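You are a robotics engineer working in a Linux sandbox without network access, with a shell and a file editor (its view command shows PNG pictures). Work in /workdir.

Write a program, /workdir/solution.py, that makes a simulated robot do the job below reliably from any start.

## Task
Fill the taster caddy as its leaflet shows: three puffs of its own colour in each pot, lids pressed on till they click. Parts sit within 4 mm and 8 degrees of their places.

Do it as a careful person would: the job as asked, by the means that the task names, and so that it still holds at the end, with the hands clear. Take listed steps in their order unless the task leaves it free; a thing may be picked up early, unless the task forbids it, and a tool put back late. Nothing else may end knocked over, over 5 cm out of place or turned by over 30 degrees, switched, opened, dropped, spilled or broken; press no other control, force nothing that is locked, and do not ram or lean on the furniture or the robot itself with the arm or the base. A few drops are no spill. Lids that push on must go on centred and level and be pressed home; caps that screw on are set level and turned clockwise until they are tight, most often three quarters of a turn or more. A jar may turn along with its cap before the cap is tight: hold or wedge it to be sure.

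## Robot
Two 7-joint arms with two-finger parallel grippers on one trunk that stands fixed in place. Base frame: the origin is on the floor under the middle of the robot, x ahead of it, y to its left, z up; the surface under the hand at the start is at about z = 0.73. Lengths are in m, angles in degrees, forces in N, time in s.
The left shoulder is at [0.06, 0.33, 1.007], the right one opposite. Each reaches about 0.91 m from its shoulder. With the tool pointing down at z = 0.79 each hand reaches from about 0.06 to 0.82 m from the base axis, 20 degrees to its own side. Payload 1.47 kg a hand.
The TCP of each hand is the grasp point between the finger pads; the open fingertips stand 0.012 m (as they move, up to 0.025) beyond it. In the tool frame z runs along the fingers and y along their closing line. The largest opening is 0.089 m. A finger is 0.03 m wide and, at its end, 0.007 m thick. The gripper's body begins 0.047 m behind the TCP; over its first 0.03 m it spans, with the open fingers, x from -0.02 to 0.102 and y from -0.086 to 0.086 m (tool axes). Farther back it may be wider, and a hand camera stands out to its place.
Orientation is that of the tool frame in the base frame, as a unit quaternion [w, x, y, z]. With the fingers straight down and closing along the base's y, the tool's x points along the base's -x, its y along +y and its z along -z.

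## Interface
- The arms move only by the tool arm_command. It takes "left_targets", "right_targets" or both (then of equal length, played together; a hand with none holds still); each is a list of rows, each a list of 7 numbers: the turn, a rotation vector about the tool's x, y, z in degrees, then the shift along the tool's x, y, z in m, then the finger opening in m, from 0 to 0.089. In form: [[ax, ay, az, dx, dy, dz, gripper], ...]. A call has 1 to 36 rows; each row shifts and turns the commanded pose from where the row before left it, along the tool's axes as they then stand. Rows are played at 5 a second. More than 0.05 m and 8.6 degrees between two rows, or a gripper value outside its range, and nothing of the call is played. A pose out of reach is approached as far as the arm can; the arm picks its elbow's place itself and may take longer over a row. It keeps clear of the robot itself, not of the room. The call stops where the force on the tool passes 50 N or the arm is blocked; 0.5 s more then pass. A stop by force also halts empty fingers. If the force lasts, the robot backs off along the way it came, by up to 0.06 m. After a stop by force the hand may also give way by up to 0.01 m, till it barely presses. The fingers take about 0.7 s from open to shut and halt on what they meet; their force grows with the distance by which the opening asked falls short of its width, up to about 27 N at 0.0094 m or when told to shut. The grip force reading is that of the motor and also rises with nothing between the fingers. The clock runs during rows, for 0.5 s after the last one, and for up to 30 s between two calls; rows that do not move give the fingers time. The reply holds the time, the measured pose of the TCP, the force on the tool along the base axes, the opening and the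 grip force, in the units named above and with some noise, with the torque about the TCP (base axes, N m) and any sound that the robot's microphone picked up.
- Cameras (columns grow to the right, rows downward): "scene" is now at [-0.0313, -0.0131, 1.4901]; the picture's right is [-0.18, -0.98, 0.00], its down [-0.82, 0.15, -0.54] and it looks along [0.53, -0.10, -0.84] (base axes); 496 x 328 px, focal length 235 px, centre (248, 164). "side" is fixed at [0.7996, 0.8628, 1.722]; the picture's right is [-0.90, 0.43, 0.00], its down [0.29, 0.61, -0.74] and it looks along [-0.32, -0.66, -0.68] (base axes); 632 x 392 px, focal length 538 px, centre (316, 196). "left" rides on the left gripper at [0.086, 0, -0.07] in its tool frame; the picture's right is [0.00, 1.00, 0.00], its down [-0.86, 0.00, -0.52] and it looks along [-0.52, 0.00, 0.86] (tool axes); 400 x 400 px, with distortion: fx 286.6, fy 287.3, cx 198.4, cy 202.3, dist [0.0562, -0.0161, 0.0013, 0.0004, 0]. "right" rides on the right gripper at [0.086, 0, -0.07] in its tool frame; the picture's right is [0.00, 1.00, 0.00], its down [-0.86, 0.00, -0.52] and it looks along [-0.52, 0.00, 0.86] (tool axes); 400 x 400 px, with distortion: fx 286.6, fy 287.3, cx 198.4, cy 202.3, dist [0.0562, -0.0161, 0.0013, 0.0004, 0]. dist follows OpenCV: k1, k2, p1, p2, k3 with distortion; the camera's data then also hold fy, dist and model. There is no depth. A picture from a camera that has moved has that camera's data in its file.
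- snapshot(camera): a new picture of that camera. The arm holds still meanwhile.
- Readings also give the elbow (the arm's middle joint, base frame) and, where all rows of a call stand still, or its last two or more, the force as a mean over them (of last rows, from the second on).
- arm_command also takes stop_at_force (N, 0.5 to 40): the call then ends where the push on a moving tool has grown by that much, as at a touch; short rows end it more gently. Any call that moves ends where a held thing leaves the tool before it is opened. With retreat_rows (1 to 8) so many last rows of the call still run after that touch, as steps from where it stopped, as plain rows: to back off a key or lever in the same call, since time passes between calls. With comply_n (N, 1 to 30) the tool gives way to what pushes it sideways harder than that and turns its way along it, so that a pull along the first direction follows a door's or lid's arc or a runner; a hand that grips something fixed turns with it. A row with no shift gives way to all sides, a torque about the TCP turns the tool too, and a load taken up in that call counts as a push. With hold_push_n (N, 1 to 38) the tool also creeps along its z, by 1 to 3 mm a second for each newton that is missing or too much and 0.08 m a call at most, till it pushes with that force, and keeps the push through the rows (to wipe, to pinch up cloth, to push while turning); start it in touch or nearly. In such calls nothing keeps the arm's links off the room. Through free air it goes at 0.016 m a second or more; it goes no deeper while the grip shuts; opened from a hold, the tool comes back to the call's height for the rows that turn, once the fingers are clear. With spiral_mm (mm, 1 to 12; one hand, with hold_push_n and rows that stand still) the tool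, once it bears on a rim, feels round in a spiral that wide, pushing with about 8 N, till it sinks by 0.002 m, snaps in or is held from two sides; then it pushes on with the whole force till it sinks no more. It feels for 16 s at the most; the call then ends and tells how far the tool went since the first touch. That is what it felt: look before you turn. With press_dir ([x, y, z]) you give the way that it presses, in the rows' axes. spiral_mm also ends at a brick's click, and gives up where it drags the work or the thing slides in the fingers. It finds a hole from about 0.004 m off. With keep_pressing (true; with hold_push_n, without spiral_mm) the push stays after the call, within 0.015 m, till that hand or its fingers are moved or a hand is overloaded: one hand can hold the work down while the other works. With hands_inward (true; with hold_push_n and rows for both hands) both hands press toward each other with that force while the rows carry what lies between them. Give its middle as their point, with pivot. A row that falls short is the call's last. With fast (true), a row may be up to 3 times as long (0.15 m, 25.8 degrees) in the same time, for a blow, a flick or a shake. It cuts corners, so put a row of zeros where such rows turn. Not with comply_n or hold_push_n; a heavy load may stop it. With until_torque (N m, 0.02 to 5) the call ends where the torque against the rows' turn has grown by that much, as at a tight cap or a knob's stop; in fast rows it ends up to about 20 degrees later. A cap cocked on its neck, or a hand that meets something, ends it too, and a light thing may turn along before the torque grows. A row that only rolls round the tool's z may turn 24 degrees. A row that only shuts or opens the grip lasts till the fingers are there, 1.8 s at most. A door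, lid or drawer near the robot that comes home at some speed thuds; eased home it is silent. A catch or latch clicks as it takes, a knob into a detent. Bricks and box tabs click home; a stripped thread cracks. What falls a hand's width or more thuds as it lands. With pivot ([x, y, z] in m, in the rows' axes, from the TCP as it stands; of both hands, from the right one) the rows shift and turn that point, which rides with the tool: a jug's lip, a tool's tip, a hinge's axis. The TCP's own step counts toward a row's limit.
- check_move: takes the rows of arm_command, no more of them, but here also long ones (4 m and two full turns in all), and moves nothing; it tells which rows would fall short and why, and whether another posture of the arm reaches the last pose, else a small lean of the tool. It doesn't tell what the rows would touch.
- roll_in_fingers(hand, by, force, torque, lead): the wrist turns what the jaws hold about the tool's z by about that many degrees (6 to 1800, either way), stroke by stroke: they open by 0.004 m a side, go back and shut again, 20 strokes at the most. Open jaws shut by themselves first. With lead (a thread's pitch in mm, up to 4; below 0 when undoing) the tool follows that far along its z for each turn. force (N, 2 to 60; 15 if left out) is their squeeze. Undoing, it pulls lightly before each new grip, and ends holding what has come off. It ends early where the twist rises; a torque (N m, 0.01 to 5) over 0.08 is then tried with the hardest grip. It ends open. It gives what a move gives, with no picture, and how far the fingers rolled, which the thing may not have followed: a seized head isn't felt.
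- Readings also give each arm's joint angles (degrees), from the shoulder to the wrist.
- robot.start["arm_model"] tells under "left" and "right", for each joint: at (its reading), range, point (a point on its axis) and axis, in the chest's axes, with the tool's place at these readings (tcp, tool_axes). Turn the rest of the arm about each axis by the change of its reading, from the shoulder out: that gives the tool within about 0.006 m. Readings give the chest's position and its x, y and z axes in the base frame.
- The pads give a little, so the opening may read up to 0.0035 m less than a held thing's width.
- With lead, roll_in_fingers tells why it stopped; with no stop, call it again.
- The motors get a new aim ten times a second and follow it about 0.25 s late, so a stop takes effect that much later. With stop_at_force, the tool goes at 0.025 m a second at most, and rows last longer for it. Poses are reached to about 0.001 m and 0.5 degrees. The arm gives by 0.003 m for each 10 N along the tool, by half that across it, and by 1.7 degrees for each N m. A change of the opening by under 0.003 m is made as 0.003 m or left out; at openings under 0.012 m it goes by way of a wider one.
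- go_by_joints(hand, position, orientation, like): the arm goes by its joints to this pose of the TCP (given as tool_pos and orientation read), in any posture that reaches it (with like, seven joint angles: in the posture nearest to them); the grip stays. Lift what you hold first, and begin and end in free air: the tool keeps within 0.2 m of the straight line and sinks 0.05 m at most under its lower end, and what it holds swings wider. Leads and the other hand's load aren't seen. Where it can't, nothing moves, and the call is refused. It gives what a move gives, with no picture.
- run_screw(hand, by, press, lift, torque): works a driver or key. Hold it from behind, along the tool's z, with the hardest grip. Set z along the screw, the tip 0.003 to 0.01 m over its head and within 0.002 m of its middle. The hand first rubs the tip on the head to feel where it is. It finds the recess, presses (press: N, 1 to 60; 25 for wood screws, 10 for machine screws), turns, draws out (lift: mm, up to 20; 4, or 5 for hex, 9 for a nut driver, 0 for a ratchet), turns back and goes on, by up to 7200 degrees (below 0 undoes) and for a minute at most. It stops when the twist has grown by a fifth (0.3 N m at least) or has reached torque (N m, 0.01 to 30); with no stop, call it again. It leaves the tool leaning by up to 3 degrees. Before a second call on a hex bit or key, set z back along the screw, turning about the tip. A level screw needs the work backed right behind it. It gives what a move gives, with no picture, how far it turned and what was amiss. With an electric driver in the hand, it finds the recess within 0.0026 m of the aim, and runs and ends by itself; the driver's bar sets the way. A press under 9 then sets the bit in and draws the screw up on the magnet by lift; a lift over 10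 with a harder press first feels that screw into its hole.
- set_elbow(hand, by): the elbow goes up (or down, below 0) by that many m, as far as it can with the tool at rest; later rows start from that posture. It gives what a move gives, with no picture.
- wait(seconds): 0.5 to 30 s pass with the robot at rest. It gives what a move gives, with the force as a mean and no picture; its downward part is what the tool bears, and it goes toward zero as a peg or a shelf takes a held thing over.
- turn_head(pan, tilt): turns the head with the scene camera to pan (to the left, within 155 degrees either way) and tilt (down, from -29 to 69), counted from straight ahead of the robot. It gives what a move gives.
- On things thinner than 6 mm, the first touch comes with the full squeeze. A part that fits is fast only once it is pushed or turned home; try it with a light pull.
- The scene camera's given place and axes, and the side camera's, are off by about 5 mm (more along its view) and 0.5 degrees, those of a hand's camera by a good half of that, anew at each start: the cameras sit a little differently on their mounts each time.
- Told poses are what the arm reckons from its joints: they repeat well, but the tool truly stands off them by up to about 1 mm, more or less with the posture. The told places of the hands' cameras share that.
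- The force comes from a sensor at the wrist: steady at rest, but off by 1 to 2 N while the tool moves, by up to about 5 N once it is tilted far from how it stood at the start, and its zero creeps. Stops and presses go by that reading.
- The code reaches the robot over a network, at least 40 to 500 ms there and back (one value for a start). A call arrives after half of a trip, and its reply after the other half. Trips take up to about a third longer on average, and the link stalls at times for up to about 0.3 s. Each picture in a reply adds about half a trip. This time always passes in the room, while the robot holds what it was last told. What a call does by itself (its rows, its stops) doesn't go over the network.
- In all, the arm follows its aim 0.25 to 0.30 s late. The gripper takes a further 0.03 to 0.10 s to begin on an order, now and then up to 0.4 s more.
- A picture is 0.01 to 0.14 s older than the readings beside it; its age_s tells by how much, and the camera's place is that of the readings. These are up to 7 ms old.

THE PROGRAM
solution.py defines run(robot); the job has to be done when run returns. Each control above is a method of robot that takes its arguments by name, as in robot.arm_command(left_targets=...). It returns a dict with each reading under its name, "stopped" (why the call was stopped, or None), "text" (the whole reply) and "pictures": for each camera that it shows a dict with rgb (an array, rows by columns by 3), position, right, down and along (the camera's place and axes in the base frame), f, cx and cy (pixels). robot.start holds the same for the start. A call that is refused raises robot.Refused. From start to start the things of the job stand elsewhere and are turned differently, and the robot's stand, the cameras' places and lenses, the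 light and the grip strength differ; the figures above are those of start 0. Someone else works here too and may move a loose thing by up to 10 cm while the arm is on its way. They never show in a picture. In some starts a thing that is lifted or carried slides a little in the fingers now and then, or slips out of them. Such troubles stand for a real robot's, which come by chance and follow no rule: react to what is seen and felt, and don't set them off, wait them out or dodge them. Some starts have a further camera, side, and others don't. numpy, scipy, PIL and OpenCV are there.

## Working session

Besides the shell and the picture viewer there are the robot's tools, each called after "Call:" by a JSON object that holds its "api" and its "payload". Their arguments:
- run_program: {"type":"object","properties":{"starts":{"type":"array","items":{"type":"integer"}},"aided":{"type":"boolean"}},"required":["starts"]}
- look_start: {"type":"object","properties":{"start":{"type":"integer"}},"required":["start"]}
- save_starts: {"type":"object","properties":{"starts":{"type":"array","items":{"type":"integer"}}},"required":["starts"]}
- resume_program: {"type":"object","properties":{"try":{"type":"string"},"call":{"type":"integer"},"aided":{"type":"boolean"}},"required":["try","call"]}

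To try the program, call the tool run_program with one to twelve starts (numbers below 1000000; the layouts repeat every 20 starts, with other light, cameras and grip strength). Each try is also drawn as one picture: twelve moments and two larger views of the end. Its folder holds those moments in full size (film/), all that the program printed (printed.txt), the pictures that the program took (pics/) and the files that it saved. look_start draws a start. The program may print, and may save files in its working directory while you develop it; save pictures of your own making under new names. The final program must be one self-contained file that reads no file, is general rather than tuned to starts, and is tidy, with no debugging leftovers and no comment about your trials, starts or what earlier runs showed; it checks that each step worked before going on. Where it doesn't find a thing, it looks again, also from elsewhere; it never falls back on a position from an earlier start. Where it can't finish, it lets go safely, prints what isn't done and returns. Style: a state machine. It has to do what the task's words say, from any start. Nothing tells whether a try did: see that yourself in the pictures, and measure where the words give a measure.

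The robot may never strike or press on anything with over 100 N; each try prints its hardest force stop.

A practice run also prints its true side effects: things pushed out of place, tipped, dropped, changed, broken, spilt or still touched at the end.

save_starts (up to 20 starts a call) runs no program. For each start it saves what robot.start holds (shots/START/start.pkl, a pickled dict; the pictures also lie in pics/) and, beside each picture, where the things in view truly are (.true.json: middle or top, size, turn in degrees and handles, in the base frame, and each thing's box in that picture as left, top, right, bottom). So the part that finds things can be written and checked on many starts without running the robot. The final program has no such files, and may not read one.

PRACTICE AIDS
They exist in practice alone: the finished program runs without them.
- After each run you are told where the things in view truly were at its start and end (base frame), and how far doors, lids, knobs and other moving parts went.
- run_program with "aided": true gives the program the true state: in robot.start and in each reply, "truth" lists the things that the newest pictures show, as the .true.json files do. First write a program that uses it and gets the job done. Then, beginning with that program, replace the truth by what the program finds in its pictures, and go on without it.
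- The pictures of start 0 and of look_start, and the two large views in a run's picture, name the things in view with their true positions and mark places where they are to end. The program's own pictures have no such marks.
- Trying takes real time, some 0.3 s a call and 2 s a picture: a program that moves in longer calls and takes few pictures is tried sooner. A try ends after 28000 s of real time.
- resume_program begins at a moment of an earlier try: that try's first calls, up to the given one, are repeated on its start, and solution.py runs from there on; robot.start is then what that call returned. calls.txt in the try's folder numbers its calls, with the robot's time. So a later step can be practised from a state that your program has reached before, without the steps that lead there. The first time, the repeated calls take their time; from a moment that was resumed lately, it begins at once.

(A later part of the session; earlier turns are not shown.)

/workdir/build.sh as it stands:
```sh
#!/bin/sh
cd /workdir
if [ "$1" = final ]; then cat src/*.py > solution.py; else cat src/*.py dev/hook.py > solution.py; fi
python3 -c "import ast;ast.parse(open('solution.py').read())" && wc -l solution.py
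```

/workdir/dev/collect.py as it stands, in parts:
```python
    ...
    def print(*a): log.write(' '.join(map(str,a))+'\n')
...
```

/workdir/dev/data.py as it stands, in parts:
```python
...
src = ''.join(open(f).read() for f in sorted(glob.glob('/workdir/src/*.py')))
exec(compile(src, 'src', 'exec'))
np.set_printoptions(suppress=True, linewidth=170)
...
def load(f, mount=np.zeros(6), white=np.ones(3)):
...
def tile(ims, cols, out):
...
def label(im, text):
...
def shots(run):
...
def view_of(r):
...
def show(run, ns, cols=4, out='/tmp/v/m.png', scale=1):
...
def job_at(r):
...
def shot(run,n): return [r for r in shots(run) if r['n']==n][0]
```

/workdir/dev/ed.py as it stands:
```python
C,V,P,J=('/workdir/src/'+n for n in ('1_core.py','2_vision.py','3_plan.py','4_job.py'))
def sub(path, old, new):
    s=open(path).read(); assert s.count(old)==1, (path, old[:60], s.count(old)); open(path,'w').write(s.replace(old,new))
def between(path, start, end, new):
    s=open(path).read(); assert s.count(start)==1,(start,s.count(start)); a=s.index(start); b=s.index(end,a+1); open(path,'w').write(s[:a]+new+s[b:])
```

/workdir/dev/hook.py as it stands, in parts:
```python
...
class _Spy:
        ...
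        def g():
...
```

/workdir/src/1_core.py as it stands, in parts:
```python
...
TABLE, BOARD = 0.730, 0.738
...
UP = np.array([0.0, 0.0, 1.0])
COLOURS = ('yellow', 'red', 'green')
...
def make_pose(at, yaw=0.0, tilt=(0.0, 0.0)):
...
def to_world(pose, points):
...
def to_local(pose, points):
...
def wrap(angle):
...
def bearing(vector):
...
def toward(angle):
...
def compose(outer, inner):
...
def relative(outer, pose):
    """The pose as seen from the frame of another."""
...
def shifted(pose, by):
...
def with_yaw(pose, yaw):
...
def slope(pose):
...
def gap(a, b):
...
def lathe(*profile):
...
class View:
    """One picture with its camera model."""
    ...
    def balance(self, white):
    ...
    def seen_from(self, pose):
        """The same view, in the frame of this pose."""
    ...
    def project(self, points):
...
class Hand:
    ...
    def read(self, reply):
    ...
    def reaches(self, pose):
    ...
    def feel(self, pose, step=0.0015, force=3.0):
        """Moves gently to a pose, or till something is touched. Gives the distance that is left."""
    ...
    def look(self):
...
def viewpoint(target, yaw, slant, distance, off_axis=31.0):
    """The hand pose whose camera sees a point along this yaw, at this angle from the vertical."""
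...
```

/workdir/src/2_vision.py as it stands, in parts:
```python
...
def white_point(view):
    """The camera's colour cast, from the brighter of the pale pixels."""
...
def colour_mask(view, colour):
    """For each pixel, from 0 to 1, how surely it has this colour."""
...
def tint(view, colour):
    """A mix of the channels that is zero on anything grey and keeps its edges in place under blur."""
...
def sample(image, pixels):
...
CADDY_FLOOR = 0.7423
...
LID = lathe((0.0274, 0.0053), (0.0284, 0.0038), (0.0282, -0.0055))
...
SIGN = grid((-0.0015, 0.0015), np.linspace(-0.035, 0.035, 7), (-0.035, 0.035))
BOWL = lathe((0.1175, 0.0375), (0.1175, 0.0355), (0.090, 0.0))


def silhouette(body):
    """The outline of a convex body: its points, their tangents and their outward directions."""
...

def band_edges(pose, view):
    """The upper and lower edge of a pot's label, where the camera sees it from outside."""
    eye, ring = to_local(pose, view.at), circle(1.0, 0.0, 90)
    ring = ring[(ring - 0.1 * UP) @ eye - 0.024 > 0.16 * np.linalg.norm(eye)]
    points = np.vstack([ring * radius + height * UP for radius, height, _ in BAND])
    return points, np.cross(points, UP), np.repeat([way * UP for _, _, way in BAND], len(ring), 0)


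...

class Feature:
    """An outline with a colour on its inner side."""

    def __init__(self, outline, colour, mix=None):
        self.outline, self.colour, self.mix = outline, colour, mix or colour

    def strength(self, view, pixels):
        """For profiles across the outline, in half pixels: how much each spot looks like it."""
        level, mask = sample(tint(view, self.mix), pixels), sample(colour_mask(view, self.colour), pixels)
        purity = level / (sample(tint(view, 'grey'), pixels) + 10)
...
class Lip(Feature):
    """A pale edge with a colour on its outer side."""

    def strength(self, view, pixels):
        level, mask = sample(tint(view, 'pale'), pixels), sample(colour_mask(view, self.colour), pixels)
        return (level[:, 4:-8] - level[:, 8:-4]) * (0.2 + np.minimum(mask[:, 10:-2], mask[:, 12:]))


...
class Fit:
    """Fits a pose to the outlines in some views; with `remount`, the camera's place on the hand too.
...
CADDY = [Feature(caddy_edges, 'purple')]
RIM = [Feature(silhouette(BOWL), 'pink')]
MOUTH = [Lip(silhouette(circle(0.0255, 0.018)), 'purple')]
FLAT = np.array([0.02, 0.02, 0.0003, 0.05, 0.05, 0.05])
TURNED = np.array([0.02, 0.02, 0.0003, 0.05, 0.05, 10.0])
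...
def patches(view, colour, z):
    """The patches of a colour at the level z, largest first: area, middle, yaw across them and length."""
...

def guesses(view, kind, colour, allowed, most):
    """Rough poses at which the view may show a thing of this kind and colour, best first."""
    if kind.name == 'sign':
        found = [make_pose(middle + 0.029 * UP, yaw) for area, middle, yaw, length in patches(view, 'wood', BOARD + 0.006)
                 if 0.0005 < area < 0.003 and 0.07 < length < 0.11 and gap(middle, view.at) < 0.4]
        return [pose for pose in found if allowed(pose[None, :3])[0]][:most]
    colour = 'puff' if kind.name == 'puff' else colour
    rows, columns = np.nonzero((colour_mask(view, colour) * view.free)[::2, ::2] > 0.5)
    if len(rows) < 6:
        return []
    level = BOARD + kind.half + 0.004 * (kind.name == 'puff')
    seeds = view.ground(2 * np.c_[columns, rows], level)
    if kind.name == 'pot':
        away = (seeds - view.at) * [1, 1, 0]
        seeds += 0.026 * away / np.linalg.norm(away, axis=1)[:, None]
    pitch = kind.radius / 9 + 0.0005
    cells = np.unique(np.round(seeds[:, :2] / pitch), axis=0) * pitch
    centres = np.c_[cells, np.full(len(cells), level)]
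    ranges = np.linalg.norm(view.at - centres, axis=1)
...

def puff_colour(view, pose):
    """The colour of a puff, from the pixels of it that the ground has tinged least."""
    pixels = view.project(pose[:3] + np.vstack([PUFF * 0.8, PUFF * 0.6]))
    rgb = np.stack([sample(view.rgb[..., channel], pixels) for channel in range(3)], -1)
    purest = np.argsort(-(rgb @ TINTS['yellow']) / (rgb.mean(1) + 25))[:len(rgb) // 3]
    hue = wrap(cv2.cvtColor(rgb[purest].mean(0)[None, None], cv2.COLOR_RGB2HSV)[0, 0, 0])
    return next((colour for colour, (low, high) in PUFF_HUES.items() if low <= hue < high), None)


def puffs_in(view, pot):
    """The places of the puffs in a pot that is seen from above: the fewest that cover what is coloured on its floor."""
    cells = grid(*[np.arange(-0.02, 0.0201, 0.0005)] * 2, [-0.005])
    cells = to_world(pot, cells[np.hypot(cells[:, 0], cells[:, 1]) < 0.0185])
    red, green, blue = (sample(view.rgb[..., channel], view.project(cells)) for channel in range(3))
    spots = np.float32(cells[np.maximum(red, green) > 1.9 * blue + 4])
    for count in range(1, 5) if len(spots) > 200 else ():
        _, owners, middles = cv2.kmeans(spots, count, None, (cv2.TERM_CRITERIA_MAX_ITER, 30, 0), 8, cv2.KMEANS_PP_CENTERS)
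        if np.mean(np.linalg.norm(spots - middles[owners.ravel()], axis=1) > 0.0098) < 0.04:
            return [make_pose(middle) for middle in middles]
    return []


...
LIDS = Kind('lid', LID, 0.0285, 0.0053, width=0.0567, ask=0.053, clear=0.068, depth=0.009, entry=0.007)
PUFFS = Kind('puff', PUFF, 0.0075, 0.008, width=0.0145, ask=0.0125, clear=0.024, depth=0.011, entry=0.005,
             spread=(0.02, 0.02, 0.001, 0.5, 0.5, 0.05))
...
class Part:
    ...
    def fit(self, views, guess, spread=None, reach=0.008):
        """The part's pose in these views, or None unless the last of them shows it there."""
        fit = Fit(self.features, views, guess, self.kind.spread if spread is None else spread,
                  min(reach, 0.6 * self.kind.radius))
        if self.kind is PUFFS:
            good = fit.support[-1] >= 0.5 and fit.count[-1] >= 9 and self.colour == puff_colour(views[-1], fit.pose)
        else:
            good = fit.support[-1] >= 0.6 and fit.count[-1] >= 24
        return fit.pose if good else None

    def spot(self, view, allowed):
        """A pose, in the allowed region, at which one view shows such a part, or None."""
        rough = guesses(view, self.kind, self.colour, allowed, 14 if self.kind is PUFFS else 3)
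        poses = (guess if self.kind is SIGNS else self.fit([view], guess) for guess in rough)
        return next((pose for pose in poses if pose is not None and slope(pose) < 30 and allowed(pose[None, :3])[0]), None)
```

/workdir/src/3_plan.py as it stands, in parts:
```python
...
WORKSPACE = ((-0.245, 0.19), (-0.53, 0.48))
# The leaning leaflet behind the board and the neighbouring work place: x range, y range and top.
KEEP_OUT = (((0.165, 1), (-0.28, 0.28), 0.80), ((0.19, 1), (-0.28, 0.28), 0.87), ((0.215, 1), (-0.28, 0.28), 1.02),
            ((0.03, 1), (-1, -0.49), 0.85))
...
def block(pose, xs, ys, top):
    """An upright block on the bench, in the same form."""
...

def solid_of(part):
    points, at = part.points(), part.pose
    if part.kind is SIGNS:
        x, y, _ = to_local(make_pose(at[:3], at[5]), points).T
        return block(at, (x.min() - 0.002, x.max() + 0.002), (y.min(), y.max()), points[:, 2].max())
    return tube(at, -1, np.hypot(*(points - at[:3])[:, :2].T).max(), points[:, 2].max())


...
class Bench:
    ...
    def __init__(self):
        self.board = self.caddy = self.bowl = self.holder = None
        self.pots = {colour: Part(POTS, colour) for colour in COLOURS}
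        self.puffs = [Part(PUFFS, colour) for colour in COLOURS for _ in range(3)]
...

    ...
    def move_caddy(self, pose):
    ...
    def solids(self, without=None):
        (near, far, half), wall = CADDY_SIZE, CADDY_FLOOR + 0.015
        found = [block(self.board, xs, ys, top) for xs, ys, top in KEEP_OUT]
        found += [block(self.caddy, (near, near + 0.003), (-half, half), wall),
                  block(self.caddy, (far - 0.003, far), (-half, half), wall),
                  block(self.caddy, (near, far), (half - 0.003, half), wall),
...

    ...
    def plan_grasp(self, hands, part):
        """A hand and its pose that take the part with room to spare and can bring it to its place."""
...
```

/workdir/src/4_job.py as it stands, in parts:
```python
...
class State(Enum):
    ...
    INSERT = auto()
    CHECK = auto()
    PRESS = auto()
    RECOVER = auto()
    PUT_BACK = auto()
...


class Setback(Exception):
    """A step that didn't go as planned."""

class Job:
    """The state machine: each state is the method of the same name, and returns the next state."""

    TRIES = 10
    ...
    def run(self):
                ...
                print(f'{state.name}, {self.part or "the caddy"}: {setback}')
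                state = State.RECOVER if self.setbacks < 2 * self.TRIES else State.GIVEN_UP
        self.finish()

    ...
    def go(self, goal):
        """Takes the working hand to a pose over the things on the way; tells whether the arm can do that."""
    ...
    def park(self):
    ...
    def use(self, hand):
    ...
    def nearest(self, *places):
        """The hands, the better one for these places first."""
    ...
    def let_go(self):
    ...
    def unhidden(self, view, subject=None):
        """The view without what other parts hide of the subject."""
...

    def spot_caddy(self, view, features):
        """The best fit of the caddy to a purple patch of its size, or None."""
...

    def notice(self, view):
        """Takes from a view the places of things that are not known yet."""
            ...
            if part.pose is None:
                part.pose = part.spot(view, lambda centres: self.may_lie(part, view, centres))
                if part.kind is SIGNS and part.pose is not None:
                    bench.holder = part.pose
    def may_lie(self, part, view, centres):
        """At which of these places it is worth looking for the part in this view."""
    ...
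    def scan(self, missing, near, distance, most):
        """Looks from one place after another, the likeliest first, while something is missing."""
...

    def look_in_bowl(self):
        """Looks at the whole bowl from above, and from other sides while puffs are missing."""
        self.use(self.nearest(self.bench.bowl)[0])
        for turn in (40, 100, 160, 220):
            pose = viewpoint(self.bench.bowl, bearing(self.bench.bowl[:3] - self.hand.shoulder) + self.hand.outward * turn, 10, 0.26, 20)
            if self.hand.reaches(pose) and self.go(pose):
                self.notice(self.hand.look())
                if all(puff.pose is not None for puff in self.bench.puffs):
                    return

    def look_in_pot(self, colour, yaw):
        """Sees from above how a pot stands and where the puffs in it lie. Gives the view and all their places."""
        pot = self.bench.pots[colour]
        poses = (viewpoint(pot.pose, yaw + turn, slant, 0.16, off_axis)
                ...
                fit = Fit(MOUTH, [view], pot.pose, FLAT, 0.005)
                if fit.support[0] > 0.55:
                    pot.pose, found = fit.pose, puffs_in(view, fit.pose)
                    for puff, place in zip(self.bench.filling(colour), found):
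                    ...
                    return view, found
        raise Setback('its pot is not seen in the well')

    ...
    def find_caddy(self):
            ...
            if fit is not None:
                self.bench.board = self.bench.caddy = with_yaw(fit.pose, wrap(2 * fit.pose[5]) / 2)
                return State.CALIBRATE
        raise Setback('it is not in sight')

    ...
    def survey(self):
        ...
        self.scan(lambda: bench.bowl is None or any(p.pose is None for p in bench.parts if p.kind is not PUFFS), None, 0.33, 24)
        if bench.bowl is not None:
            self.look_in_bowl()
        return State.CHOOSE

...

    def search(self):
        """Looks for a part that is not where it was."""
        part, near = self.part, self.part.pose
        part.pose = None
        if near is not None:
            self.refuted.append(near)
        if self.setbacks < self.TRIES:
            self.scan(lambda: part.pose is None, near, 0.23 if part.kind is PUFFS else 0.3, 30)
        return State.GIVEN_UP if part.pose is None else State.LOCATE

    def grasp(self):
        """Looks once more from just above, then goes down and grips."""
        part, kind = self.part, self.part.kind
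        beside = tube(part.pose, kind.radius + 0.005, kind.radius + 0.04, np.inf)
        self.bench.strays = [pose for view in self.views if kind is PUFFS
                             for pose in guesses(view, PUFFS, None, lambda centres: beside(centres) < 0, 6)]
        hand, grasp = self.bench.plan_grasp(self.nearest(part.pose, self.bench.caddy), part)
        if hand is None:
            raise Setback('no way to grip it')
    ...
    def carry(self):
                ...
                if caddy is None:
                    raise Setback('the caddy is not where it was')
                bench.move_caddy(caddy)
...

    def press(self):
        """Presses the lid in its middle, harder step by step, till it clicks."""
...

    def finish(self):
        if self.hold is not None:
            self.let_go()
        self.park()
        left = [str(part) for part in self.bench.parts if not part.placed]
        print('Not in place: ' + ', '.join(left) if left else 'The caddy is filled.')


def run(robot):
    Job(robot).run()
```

```bash
cd /workdir && python3 - <<'E'
exec(open('dev/ed.py').read())
sub(V,"""BOWL = lathe((0.1175, 0.0375), (0.1175, 0.0355), (0.090, 0.0))
""","""BOWL = lathe((0.1175, 0.0375), (0.1175, 0.0355), (0.090, 0.0))
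LEAFLET_HALF, LEAFLET_LEAN = 0.215, np.radians(30)
""")
sub(V,'''def band_edges(pose, view):''','''def crown(pose, view):
    """The outline of a lid on its pot, without the lower edge, which runs into the pot's label."""
    points, along, outward = silhouette(LID)(pose, view)
    kept = points[:, 2] > -0.005
    return points[kept], along[kept], outward[kept]


def band_edges(pose, view):''')
sub(V,'''class Feature:
    """An outline''','''def leaflet_edges(pose, view):
    """The foot and the sides of the leaflet, which leans back behind the board."""
    upward, across = np.array([np.tan(LEAFLET_LEAN), 0, 1]), toward(90)
    edges = [(upward * s + across * side * LEAFLET_HALF, upward, across * side)
             for side in (1, -1) for s in np.linspace(0.01, 0.16, 20)]
    edges += [(across * s, across, -upward) for s in np.linspace(-0.2, 0.2, 30)]
    return tuple(np.array(column) for column in zip(*edges))


class Feature:
    """An outline''')
sub(V,'''    """A pale edge with a colour on its outer side."""

    def strength(self, view, pixels):
        level, mask = sample(tint(view, 'pale'), pixels), sample(colour_mask(view, self.colour), pixels)
        return (level[:, 4:-8] - level[:, 8:-4]) * (0.2 + np.minimum(mask[:, 10:-2], mask[:, 12:]))
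''','''    """A pale edge, best with a colour on its outer side."""

    def strength(self, view, pixels):
        level, mask = sample(tint(view, 'pale'), pixels), sample(colour_mask(view, self.colour), pixels)
        return (level[:, 4:-8] - level[:, 8:-4]) * (0.2 + np.minimum(mask[:, 10:-2], mask[:, 12:]))
''')
sub(V,"""MOUTH = [Lip(""","""LEAFLET = [Lip(leaflet_edges, 'purple')]
MOUTH = [Lip(""")
E
cat > /tmp/leaf2.py <<'E'
exec(open('/workdir/dev/data.py').read())
ims=[]
for s in range(20):
    st=pickle.load(open(f'shots/{s}/start.pkl','rb')); v=View(st['pictures']['scene']); v.balance(white_point(v))
    j=Job(FakeRobot); f=j.spot_caddy(v,CADDY)
    if f is None: print(s,'no caddy'); continue
    c=with_yaw(f.pose,wrap(2*f.pose[5])/2)
    fits=[Fit(LEAFLET,[v],make_pose([*to_world(c,[0.185,y,0])[:2],TABLE],c[5]),TURNED,0.02) for y in np.arange(-.12,.13,.03)]
    b=max(fits,key=lambda f:f.count[0]); print(s,relative(c,b.pose)[[0,1,5]].round(3),b.support.round(2),sorted({int(f.count[0]) for f in fits})[::-1])
for run in ['022_start5','022_start7','022_start1','022_start4','022_start14','022_start2','022_start6','022_start8','019_start16','019_start3']:
    S=shots(run); v=view_of(S[0]); v.balance(white_point(v)); f=j.spot_caddy(v,CADDY); c=with_yaw(f.pose,wrap(2*f.pose[5])/2)
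    fits=[Fit(LEAFLET,[v],make_pose([*to_world(c,[0.185,y,0])[:2],TABLE],c[5]),TURNED,0.02) for y in np.arange(-.12,.13,.03)]
    b=max(fits,key=lambda f:f.count[0]); print(run,relative(c,b.pose)[[0,1,5]].round(3),b.support.round(2),sorted({int(f.count[0]) for f in fits})[::-1])
E
python3 /tmp/leaf2.py 2>&1 | grep -v -i warn
```

```text
0 [ 0.186 -0.029  5.152] [0.73] [51, 36, 35, 33, 31, 29, 28, 25]
1 [ 0.17  -0.017  8.038] [0.77] [54, 31, 30, 29, 26, 25, 24, 23]
2 [ 0.162 -0.    -1.295] [0.63] [44, 35, 34, 26, 23, 21, 19]
3 [ 0.183 -0.087  1.748] [0.7] [49, 44, 32, 30, 29, 27, 24, 19]
4 [0.185 0.022 0.447] [0.61] [43, 39, 37, 34, 33, 32]
5 [0.18  0.059 3.066] [0.63] [44, 41, 38, 37, 34, 33, 31, 29, 21]
6 [ 0.196  0.002 -2.122] [0.57] [40, 34, 32, 30, 29, 24, 23, 22]
7 [0.165 0.035 0.655] [0.73] [51, 35, 33, 31, 27, 26, 24]
8 [0.194 0.083 4.142] [0.66] [46, 41, 33, 32, 25, 19]
9 [ 0.167 -0.003  0.421] [0.7] [49, 45, 36, 34, 32, 28]
10 [ 0.195  0.086 -1.499] [0.66] [46, 33, 32, 31, 30, 26, 25, 18]
11 [ 0.196 -0.042 -2.699] [0.71] [50, 34, 32, 30, 29, 25, 20]
12 [ 0.185 -0.051  2.977] [0.79] [55, 54, 36, 35, 34, 33, 32]
13 [ 0.194  0.013 -1.745] [0.7] [49, 44, 34, 29, 28, 23]
14 [ 0.188 -0.097 -3.872] [0.5] [35, 31, 29, 27, 22, 21]
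15 [0.2   0.058 5.951] [0.86] [60, 36, 33, 32, 30, 28, 27, 22]
16 [ 0.172  0.005 -4.215] [0.6] [42, 38, 35, 33, 29, 25]
17 [ 0.193 -0.041 -3.674] [0.71] [50, 49, 41, 33, 32, 30, 29]
18 [ 0.173 -0.009  3.482] [0.51] [36, 32, 27, 26, 24, 23]
19 [ 0.188  0.031 -1.264] [0.6] [42, 41, 35, 34, 33, 31, 30, 28]
022_start5 [0.184 0.039 0.828] [0.71] [50, 31, 30, 29, 27, 26, 21]
022_start7 [0.188 0.032 0.282] [0.57] [40, 34, 32, 31, 30, 29, 28, 26]
022_start1 [ 0.192 -0.036  2.277] [1.] [70, 34, 31, 30, 29, 28, 27, 26, 25]
022_start4 [ 0.19   0.027 -0.24 ] [0.71] [50, 35, 31, 30, 29, 27]
022_start14 [ 0.193 -0.009 -3.07 ] [1.] [70, 32, 31, 30, 29]
022_start2 [ 0.169 -0.006  2.989] [0.57] [40, 28, 27, 19, 18, 15, 13, 12]
022_start6 [ 0.189  0.    -2.308] [0.79] [55, 35, 31, 30, 29, 28, 26, 25]
022_start8 [0.203 0.085 3.691] [1.] [70, 34, 30, 29, 28, 27, 24, 21]
019_start16 [ 0.184  0.005 -0.023] [0.71] [50, 33, 30, 29, 28, 24]
019_start3 [ 0.182 -0.082  1.961] [1.] [70, 67, 31, 28, 27, 20, 19]
```

```bash
cd /workdir && python3 - <<'E'
exec(open('dev/ed.py').read())
between(V,"def leaflet_edges(pose, view):","class Feature:","")
sub(V,"""LEAFLET = [Lip(leaflet_edges, 'purple')]
""","")
sub(V,'''"""A pale edge, best with a colour on its outer side."""''','''"""A pale edge with a colour on its outer side."""''')
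sub(V,'''def puff_colour(view, pose):''','''def spot_leaflet(view, caddy):
    """Where the white leaflet leans behind the caddy, as seen from the caddy; None if its edges don't show."""
    def border(inset):
        half, run = LEAFLET_HALF - inset, np.linspace(0.02, 0.18, 20)
        sheet = np.array([np.c_[run, 0 * run + half], np.c_[run, 0 * run - half], np.c_[0 * run + inset, 2.4 * run - 0.24]])
        return sheet @ [[np.sin(LEAFLET_LEAN), 0, np.cos(LEAFLET_LEAN)], [0, 1, 0]]

    def contrast(pose):
        inner, *outer = (sample(tint(view, 'grey'), view.project(to_world(pose, edge))) for edge in borders)
        return np.median(1 - np.max(outer, 0) / (inner + 1), axis=1).min()

    borders, view = [border(inset) for inset in (0.005, -0.006, -0.018, -0.03)], view.seen_from(caddy)
    best = max((make_pose([x, y, TABLE - CADDY_FLOOR], yaw) for x in np.arange(0.15, 0.23, 0.005)
                for y in np.arange(-0.15, 0.15, 0.005) for yaw in range(-6, 7, 2)), key=contrast)
    return best if contrast(best) > 0.15 else None


def puff_colour(view, pose):''')
E
cat > /tmp/leaf2.py <<'E'
exec(open('/workdir/dev/data.py').read().replace("exec(compile(src,","exec(compile(src.replace('return best if contrast(best) > 0.15 else None','return best[[0,1,5]].round(3),contrast(best).round(2)'),"))
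import time
j=Job(FakeRobot)
for s in range(20):
    st=pickle.load(open(f'shots/{s}/start.pkl','rb')); v=View(st['pictures']['scene']); v.balance(white_point(v))
    f=j.spot_caddy(v,CADDY)
    c=with_yaw(f.pose,wrap(2*f.pose[5])/2); t=time.time()
    print(s,*spot_leaflet(v,c),round(time.time()-t,1))
for run in ['022_start5','022_start7','022_start1','022_start4','022_start14','022_start2','022_start6','022_start8','019_start16','019_start3']:
    S=shots(run); v=view_of(S[0]); v.balance(white_point(v)); f=j.spot_caddy(v,CADDY); c=with_yaw(f.pose,wrap(2*f.pose[5])/2)
    print(run,*spot_leaflet(v,c))
E
python3 /tmp/leaf2.py 2>&1 | grep -v -i warn
```

```text
0 [ 0.205 -0.02  -2.   ] 0.1 1.8
1 [0.18  0.095 0.   ] 0.04 1.8
2 [ 0.155 -0.105 -6.   ] 0.04 1.8
3 [ 0.19  -0.075  0.   ] 0.21 1.8
4 [ 0.185  0.035 -4.   ] 0.07 1.8
5 [0.18  0.065 0.   ] 0.11 1.8
6 [ 0.195 -0.11  -6.   ] 0.08 1.8
7 [ 0.185  0.035 -6.   ] 0.02 1.8
8 [0.19 0.08 4.  ] 0.06 1.8
9 [ 0.175 -0.01   4.   ] 0.07 1.8
10 [ 0.195  0.09  -6.   ] 0.14 1.8
11 [ 0.215  0.095 -6.   ] 0.11 1.8
12 [ 0.19  -0.055  4.   ] 0.08 1.8
13 [ 0.2    0.015 -2.   ] 0.31 1.8
14 [ 0.19  -0.125  0.   ] 0.04 1.8
15 [0.205 0.055 6.   ] 0.24 1.8
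16 [ 0.16   0.005 -4.   ] 0.1 1.8
17 [0.21 0.07 0.  ] 0.12 1.9
18 [ 0.195  0.135 -2.   ] 0.04 1.9
19 [ 0.205  0.13  -4.   ] 0.1 1.8
022_start5 [0.19  0.045 0.   ] 0.2
022_start7 [ 0.18   0.045 -4.   ] 0.05
022_start1 [ 0.2   -0.035  2.   ] 0.18
022_start4 [0.195 0.025 0.   ] 0.22
022_start14 [ 0.2   -0.005 -2.   ] 0.23
022_start2 [0.155 0.    2.   ] 0.08
022_start6 [ 0.19  -0.005 -2.   ] 0.27
022_start8 [0.205 0.085 4.   ] 0.32
019_start16 [0.19 0.   0.  ] 0.23
019_start3 [ 0.19  -0.085  2.   ] 0.17
```

```bash
cd /workdir && python3 - <<'E'
exec(open('/workdir/dev/data.py').read())
ims=[]
for run in ['022_start7','022_start2']:
    S=shots(run); r=S[0]
    ims.append(label(cv2.resize(r['pictures']['scene']['rgb'][:200,100:400],None,fx=2,fy=2),run))
    for r in S[1:14]:
        if r['n'] in (7,8): ims.append(label(r['pictures'][r['cam']]['rgb'][::-1,::-1].copy(),f"{r['n']} {r['state']}"))
tile(ims,3,'/tmp/v/m.png')
E
```

```text
(no output)
```

View /tmp/v/m.png

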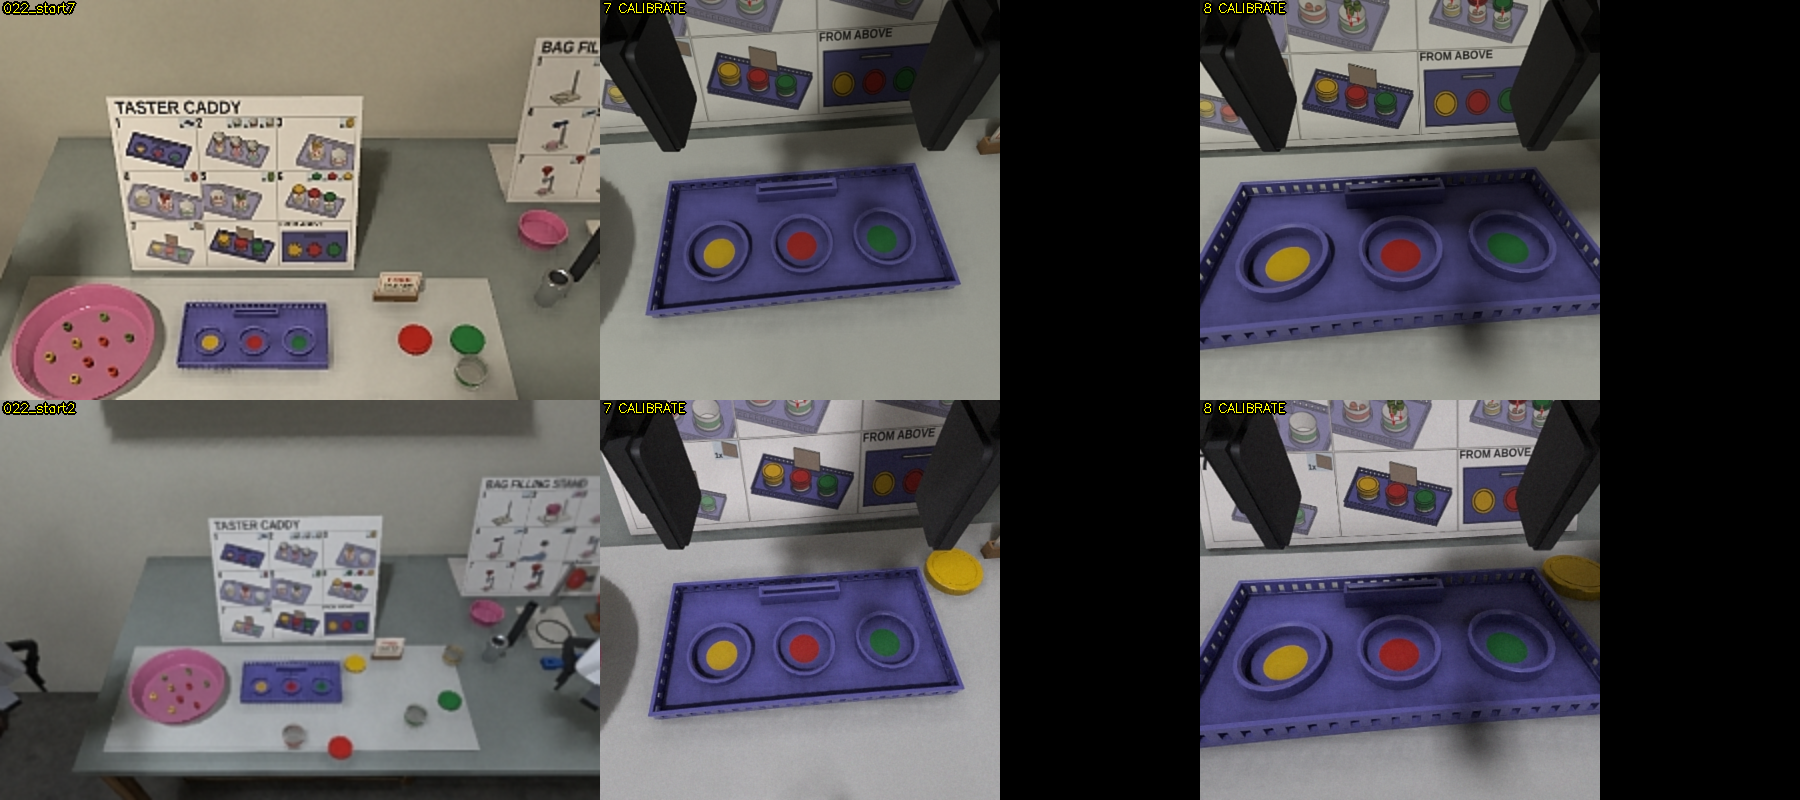

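```bash
cd /workdir && python3 - <<'E'
exec(open('dev/ed.py').read())
sub(V,"""        half, run = LEAFLET_HALF - inset, np.linspace(0.02, 0.18, 20)
        sheet = np.array([np.c_[run, 0 * run + half], np.c_[run, 0 * run - half], np.c_[0 * run + inset, 2.4 * run - 0.24]])
""","""        half, foot = LEAFLET_HALF - inset, max(inset, -0.008)
        sheet = np.linspace([(0.02, half), (0.02, -half), (foot, -0.2)], [(0.16, half), (0.16, -half), (foot, 0.2)], 20, axis=1)
""")
sub(V,"for inset in (0.005, -0.006, -0.018, -0.03)]","for inset in (0.006, -0.008, -0.02, -0.035)]")
E
python3 /tmp/leaf2.py 2>&1 | grep -v -i warn
```

```text
0 [ 0.21  -0.015 -4.   ] 0.09 2.0
1 [ 0.185  0.105 -6.   ] 0.05 2.2
2 [ 0.16 -0.11 -4.  ] 0.06 2.2
3 [ 0.19  -0.075  0.   ] 0.28 2.1
4 [ 0.175  0.035 -6.   ] 0.14 2.0
5 [ 0.175  0.06  -2.   ] 0.26 2.2
6 [0.2   0.135 0.   ] 0.13 2.1
7 [0.17 0.03 0.  ] 0.38 2.0
8 [0.19  0.075 6.   ] 0.12 2.0
9 [ 0.16  -0.015  4.   ] 0.17 2.1
10 [ 0.21  0.09 -6.  ] 0.24 2.1
11 [ 0.215  0.085 -4.   ] 0.15 2.1
12 [0.175 0.095 2.   ] 0.14 2.0
13 [ 0.2    0.015 -2.   ] 0.35 2.1
14 [0.18 0.13 6.  ] 0.06 2.1
15 [0.215 0.055 4.   ] 0.14 2.0
16 [ 0.16  0.01 -6.  ] 0.23 2.1
17 [0.21 0.07 0.  ] 0.16 2.2
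18 [ 0.19  0.13 -6.  ] 0.07 2.2
19 [ 0.195  0.13  -2.   ] 0.09 2.0
022_start5 [ 0.19  0.05 -2.  ] 0.35
022_start7 [0.17 0.03 0.  ] 0.39
022_start1 [ 0.195 -0.035  2.   ] 0.38
022_start4 [ 0.195  0.025 -2.   ] 0.38
022_start14 [ 0.19 -0.01 -4.  ] 0.37
022_start2 [ 0.15  -0.005  2.   ] 0.29
022_start6 [ 0.19  0.   -4.  ] 0.38
022_start8 [0.205 0.085 2.   ] 0.38
019_start16 [ 0.19   0.005 -4.   ] 0.29
019_start3 [ 0.185 -0.085  2.   ] 0.39
```

```bash
cd /workdir && python3 - <<'E'
exec(open('dev/ed.py').read())
sub(V,"return best if contrast(best) > 0.15 else None","return best if contrast(best) > 0.22 else None")
# puffs in pot
sub(V,"def puffs_in(view, pot):","def puffs_in(view, pot, colour):")
sub(V,"np.maximum(red, green) > 1.9 * blue + 4]","np.maximum(red, green) > (1.3 if colour == 'green' else 1.9) * blue + 4]")
sub(V,"if len(spots) > 200 else ()","if len(spots) > 120 else ()")
sub(J,"puffs_in(view, fit.pose)","puffs_in(view, fit.pose, colour)")
sub(J,"if fit.support[0] > 0.55:\n                    pot.pose","if fit.support[0] > 0.48:\n                    pot.pose")
# lid on pot
sub(V,"""        fit = Fit(self.features, views, guess, self.kind.spread if spread is None else spread,
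                  min(reach, 0.6 * self.kind.radius))
""","""        features = [Feature(crown, self.colour)] if self.kind is LIDS and guess[2] > BOARD + 0.03 else self.features
        fit = Fit(features, views, guess, self.kind.spread if spread is None else spread, min(reach, 0.6 * self.kind.radius))
""")
sub(V,"def guesses(view, kind, colour, allowed, most):","def guesses(view, kind, colour, allowed, most, lift=0.0):")
sub(V,"level = BOARD + kind.half + 0.004 * (kind.name == 'puff')","level = BOARD + kind.half + 0.004 * (kind.name == 'puff') + lift")
sub(V,"def spot(self, view, allowed):","def spot(self, view, allowed, lifts=(0.0,)):")
sub(V,"""        rough = guesses(view, self.kind, self.colour, allowed, 14 if self.kind is PUFFS else 3)
""","""        most = 14 if self.kind is PUFFS else 3
        rough = (guess for lift in lifts for guess in guesses(view, self.kind, self.colour, allowed, most, lift))
""")
sub(J,"""                part.pose = part.spot(view, lambda centres: self.may_lie(part, view, centres))
""","""                lifts = (0.0, 0.034, 0.016) if part is self.part and part.kind is LIDS else (0.0,)
                part.pose = part.spot(view, lambda centres: self.may_lie(part, view, centres), lifts)
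""")
# leaflet
between(P,"# The leaning leaflet behind","SLOT = ","NEIGHBOUR = ((0.03, 1), (-1, -0.49), 0.85)\n")
sub(P,'''def solid_of(part):''','''def ramp(pose, half):
    """All that lies under and behind the leaning leaflet, in the same form."""
    def distance(points):
        x, y, z = to_local(pose, points).T
        return np.maximum(z * np.sin(LEAFLET_LEAN) - x * np.cos(LEAFLET_LEAN), np.abs(y) - half) - 0.012
    return distance


def solid_of(part):''')
sub(P,"self.board = self.caddy = self.bowl = self.holder = None","self.board = self.caddy = self.bowl = self.holder = self.leaflet = None")
sub(P,"""        found = [block(self.board, xs, ys, top) for xs, ys, top in KEEP_OUT]
        found += [block(self.caddy, (near, near + 0.003), (-half, half), wall),
""","""        leaflet = make_pose([0.175, 0, TABLE - CADDY_FLOOR]) if self.leaflet is None else self.leaflet
        found = [ramp(compose(self.board, leaflet), LEAFLET_HALF + 0.1 * (self.leaflet is None)), block(self.board, *NEIGHBOUR)]
        found += [block(self.caddy, (near, near + 0.003), (-half, half), wall),
""")
sub(J,"""wrap(2 * fit.pose[5]) / 2)
""","""wrap(2 * fit.pose[5]) / 2)
                self.bench.leaflet = spot_leaflet(view, self.bench.caddy)
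""")
E
python3 - <<'E'
exec(open('/workdir/dev/data.py').read())
import collections
# lid on pot: old vs new support
for run in sorted(os.listdir('runs')):
    if run[:3] not in('019','022') or not os.path.exists(f'runs/{run}/shots.pkl'): continue
    out=[]
    for r in shots(run):
        if r['state']=='LOCATE' and r['part'] is not None and 12<=r['part']<15 and r['poses'][r['part']][0][2]>0.77:
            j=job_at(r); p=j.part; v=j.unhidden(view_of(r),p)
            T=[a for a in r['truth'] if a['name']==p.colour+' pot lid'][0]
            f=Fit([Feature(crown,p.colour)],[v],p.pose,LIDS.spread); g=Fit(p.features,[v],p.pose,LIDS.spread)
            out.append(f"{g.support[0]:.2f}>{f.support[0]:.2f}/{f.count[0]:.0f}/{np.linalg.norm(f.pose[:3]-T['centre'])*1e3:.1f}/{slope(f.pose):.0f}")
    print(run,*out)
E
```

```text
019_start1
019_start14
019_start16 0.77>1.00/52/1.0/1 0.74>1.00/51/0.7/2 0.88>0.98/52/2.2/0 0.82>1.00/53/1.3/1 0.94>1.00/51/0.9/1 0.89>0.98/52/1.0/1
019_start3 0.78>1.00/52/2.3/1 0.68>1.00/53/2.0/1 0.82>0.98/52/1.2/0 0.87>1.00/53/0.6/1 0.92>1.00/51/1.1/2 0.92>1.00/51/0.8/0
022_start1 0.78>1.00/53/0.8/0 0.79>1.00/51/1.0/0 0.86>1.00/51/1.8/0 0.59>0.96/49/1.4/2 0.67>0.98/51/1.1/2 0.90>1.00/51/1.1/1 0.88>1.00/51/0.6/2
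022_start14 0.78>1.00/52/0.5/1 0.77>1.00/51/0.9/1 0.84>1.00/50/1.4/1 0.86>1.00/50/0.8/1 0.92>1.00/52/0.3/1 0.92>1.00/50/1.0/0
022_start2 0.81>1.00/51/2.3/1 0.74>1.00/52/1.1/1 0.86>1.00/52/1.1/1 0.86>1.00/52/1.0/1 0.87>1.00/51/1.8/1 0.90>1.00/52/0.9/0
022_start4 0.69>1.00/44/0.6/2 0.75>1.00/50/1.0/1 0.68>0.98/48/2.6/2
022_start5
022_start6 0.79>1.00/51/0.9/1 0.77>1.00/51/0.9/1 0.88>1.00/52/1.8/1 0.79>1.00/53/0.9/1 0.89>1.00/52/0.3/1 0.92>1.00/51/0.6/0
022_start7
022_start8 0.80>1.00/51/0.5/1 0.73>1.00/51/0.9/1 0.84>0.96/51/0.8/1 0.92>1.00/51/1.3/0 0.89>1.00/51/0.5/1 0.92>1.00/51/0.9/1
```

```bash
cd /workdir && cat > /tmp/inpot.py <<'E'
exec(open('/workdir/dev/data.py').read())
import collections
D=collections.Counter(); errs=[]; false=[]; sup=[]
rng=np.random.default_rng(0)
for run in sorted(os.listdir('runs')):
    if run[:3] not in sys.argv[1].split(',') or not os.path.exists(f'runs/{run}/shots.pkl'): continue
    for r in shots(run):
        if r['state'] in('CHECK','CARRY') and r['part'] is not None and 3<=r['part']<15:
            k=(r['part']-3)//3 if r['part']<12 else r['part']-12
            v=view_of(r); pot=r['poses'][k][0]
            T=[a for a in r['truth'] if a['name']==['cheese pot','chilli pot','seaweed pot'][k]]
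            if not T: continue
            T=T[0]; f=Fit(MOUTH,[v],pot,FLAT,0.005); sup.append((round(f.support[0],2),round(gap(f.pose,T['centre'])*1e3,1),run[4:],r['n']))
            g=Fit(MOUTH,[v],shifted(pot,rng.uniform(.012,.05)*toward(rng.uniform(0,360))),FLAT,0.005)
            if gap(g.pose,f.pose)>0.002 and min(gap(g.pose,p[0]) for p in r['poses'][:3])>0.002: false.append(round(g.support[0],2))
            TP=[a['centre'] for a in r['truth'] if 'puff' in a['name'] and gap(a['centre'],T['centre'])<0.022 and a['centre'][2]<0.772]
            P=puffs_in(v,f.pose,COLOURS[k]); D[len(P)-len(TP)]+=1
            if len(P)!=len(TP): print('count',run,r['n'],len(P),len(TP))
            errs+=[min(gap(p,t) for t in TP)*1e3 for p in P if TP]
print(D,np.percentile(errs,[50,95,100]).round(1),'\nfalse',np.sort(false)[::-1][:12],'\ntrue',[tuple(map(str,s)) for s in sorted(sup)[:6]],'worst err',max(s[1] for s in sup))
E
python3 /tmp/inpot.py 019,022 2>&1 | grep -vi warn
```

```text
Counter({0: 221}) [0.7 1.6 2. ] 
false [0.36 0.33 0.33 0.32 0.32 0.31 0.3  0.29 0.28 0.28 0.28 0.27] 
true [('0.51', '0.5', 'start7', '77'), ('0.53', '0.4', 'start3', '81'), ('0.54', '0.4', 'start3', '80'), ('0.56', '0.7', 'start3', '75'), ('0.59', '0.3', 'start3', '83'), ('0.6', '0.6', 'start3', '82')] worst err 1.6
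```

```bash
cd /workdir && python3 - <<'E'
exec(open('dev/ed.py').read())
sub(J,"if fit.support[0] > 0.48:","if fit.support[0] > 0.44:")
sub(J,"    CHECK = auto()\n","    CHECK = auto()\n    TRACK_CADDY = auto()\n")
sub(J,'''class Job:
''','''class CaddyLost(Setback):
    """The caddy, which is loose, was not seen where it stood."""


class Job:
''')
sub(J,"""                state = State.RECOVER if self.setbacks < 2 * self.TRIES else State.GIVEN_UP
""","""                if self.setbacks >= 2 * self.TRIES:
                    state = State.GIVEN_UP
                else:
                    state = State.TRACK_CADDY if isinstance(setback, CaddyLost) and self.setbacks < self.TRIES else State.RECOVER
""")
between(J,"    def spot_caddy(self, view, features):","    def notice(self, view):",'''    def spot_caddy(self, view, features, near_yaw=0.0):
        """The best fit of the caddy to a purple patch of its size, or None."""
        rough = [make_pose([*middle[:2], CADDY_FLOOR], near_yaw + wrap(2 * (yaw - near_yaw)) / 2)
                 for area, middle, yaw, length in patches(view, 'purple', CADDY_FLOOR + 0.01)
                 if 0.018 < area < 0.042 and 0.2 < length < 0.29]
        fits = [Fit(features, [view], shifted(pose, -0.012 * toward(pose[5])), TURNED, 0.016) for pose in rough]
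        return max(fits, key=lambda fit: fit.count[0], default=None)

''')
sub(J,"self.bench.board = self.bench.caddy = with_yaw(fit.pose, wrap(2 * fit.pose[5]) / 2)","self.bench.board = self.bench.caddy = fit.pose")
sub(J,"spot_leaflet(view, self.bench.caddy)","spot_leaflet(view, fit.pose)")
sub(J,"raise Setback('its pot is not seen in the well')","raise CaddyLost('its pot is not seen in the well')")
sub(J,"raise Setback('the caddy is not where it was')","raise CaddyLost('the caddy is not where it was')")
sub(J,'''    def press(self):''','''    def track_caddy(self):
        """Looks from high up where the caddy has gone."""
        bench, hand = self.bench, self.hand
        for turn in np.roll((15, 60, 110, 170), self.setbacks):
            pose = viewpoint(bench.caddy, hand.outward * turn, 14, 0.34, 15)
            if hand.reaches(pose) and self.go(pose):
                fit = self.spot_caddy(hand.look(), CADDY, bench.caddy[5])
                if fit is not None and fit.support[0] > 0.55:
                    bench.move_caddy(fit.pose)
                    return State.CHECK if self.hold is None else State.CARRY
        raise Setback('the caddy is not in sight')

    def press(self):''')
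between(J,"    def look_in_bowl(self):","    def look_in_pot(",'''    def look_in_bowl(self):
        """Looks at the whole bowl from above, and from other sides while puffs are missing."""
        if self.bench.bowl is None:
            return
        self.use(self.nearest(self.bench.bowl)[0])
        for turn in (40, 100, 160, 220):
            pose = viewpoint(self.bench.bowl, bearing(self.bench.bowl[:3] - self.hand.shoulder) + self.hand.outward * turn, 10, 0.26, 20)
            if self.hand.reaches(pose) and self.go(pose):
                self.notice(self.hand.look())
                if all(puff.pose is not None for puff in self.bench.puffs):
                    return

''')
sub(J,"""        if bench.bowl is not None:
            self.look_in_bowl()
""","""        self.look_in_bowl()
""")
between(J,"    def search(self):","    def grasp(self):",'''    def search(self):
        """Looks for a part that is not where it was; for a puff in the bowl, at the bowl and all that is in it."""
        bench, part, near = self.bench, self.part, self.part.pose
        if self.setbacks >= self.TRIES:
            return State.GIVEN_UP
        part.pose = None
        if near is not None:
            self.refuted.append(near)
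        if part.kind is PUFFS and bench.bowl is not None and (near is None or gap(near, bench.bowl) < 0.1):
            near, bench.bowl = bench.bowl, None
            for puff in bench.puffs:
                puff.pose = puff.pose if puff.placed else None
            self.scan(lambda: bench.bowl is None, near, 0.33, 12)
            self.look_in_bowl()
        self.scan(lambda: part.pose is None, near, 0.23 if part.kind is PUFFS else 0.3, 30)
        return State.GIVEN_UP if part.pose is None else State.LOCATE

''')
between(J,"    def finish(self):","def run(robot):",'''    def finish(self):
        """Sets down what is still held, clears the hands and tells what is left to do."""
        try:
            if self.hold is not None:
                self.hand.feel(shifted(self.hand.pose, (TABLE - self.part.points()[:, 2].min()) * UP), step=0.004)
                self.let_go()
            self.park()
        except (Setback, self.robot.Refused) as setback:
            print(f'The hand is not parked: {setback}')
        left = [str(part) for part in self.bench.parts if not part.placed]
        print('Not in place: ' + ', '.join(left) if left else 'The caddy is filled.')


''')
E
python3 - <<'E'
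exec(open('/workdir/dev/data.py').read())
j=Job(FakeRobot)
for run in ['022_start5','022_start7','022_start1','022_start4','022_start14','022_start2','022_start6','022_start8','019_start16','019_start3']:
    S=shots(run); v=view_of(S[0]); v.balance(white_point(v)); f=j.spot_caddy(v,CADDY); c=[s['caddy'] for s in S if s['caddy'] is not None][20]
    print(run,((f.pose-c)[[0,1]]*1e3).round(),f.pose[5].round(1),f.support.round(2),spot_leaflet(v,f.pose)[[0,1,5]].round(3))
    if run=='022_start5': L=spot_leaflet(v,f.pose)
r=shot('022_start5',89); j=job_at(r); b=j.bench; p=j.part; p.pose=np.array([0.6322,-0.157,0.7406,0.9991,12.3914,0])
print(b.plan_grasp(j.hands,p)); b.leaflet=L; print(b.plan_grasp(j.hands,p))
E
./build.sh
```

```text
022_start5 [-8.  9.] -0.0 [0.65] [ 0.19  0.05 -2.  ]
022_start7 [4. 3.] -0.3 [1.] [0.17 0.03 0.  ]
022_start1 [ 8. -4.] 1.5 [0.76] [ 0.195 -0.035  2.   ]
022_start4 [-8. 10.] 1.0 [0.75] [ 0.195  0.025 -2.   ]
022_start14 [10. -9.] -0.1 [1.] [ 0.19 -0.01 -4.  ]
022_start2 [  4. -10.] -1.7 [0.94] [ 0.175 -0.01   4.   ]
022_start6 [-4. -3.] -0.2 [1.] [ 0.19  0.   -4.  ]
022_start8 [-7.  1.] 0.4 [0.66] [0.205 0.085 2.   ]
019_start16 [-1.  1.] 0.2 [0.6] [ 0.19   0.005 -4.   ]
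019_start3 [ 4. -0.] 0.3 [1.] [ 0.185 -0.085  2.   ]
(None, None)
(<__main__.Hand object at 0x7f095674a990>, array([  0.63625065,  -0.1573266 ,   0.75903471,   0.9991    ,  12.3914    , -20.        ]))
1505 solution.py
```

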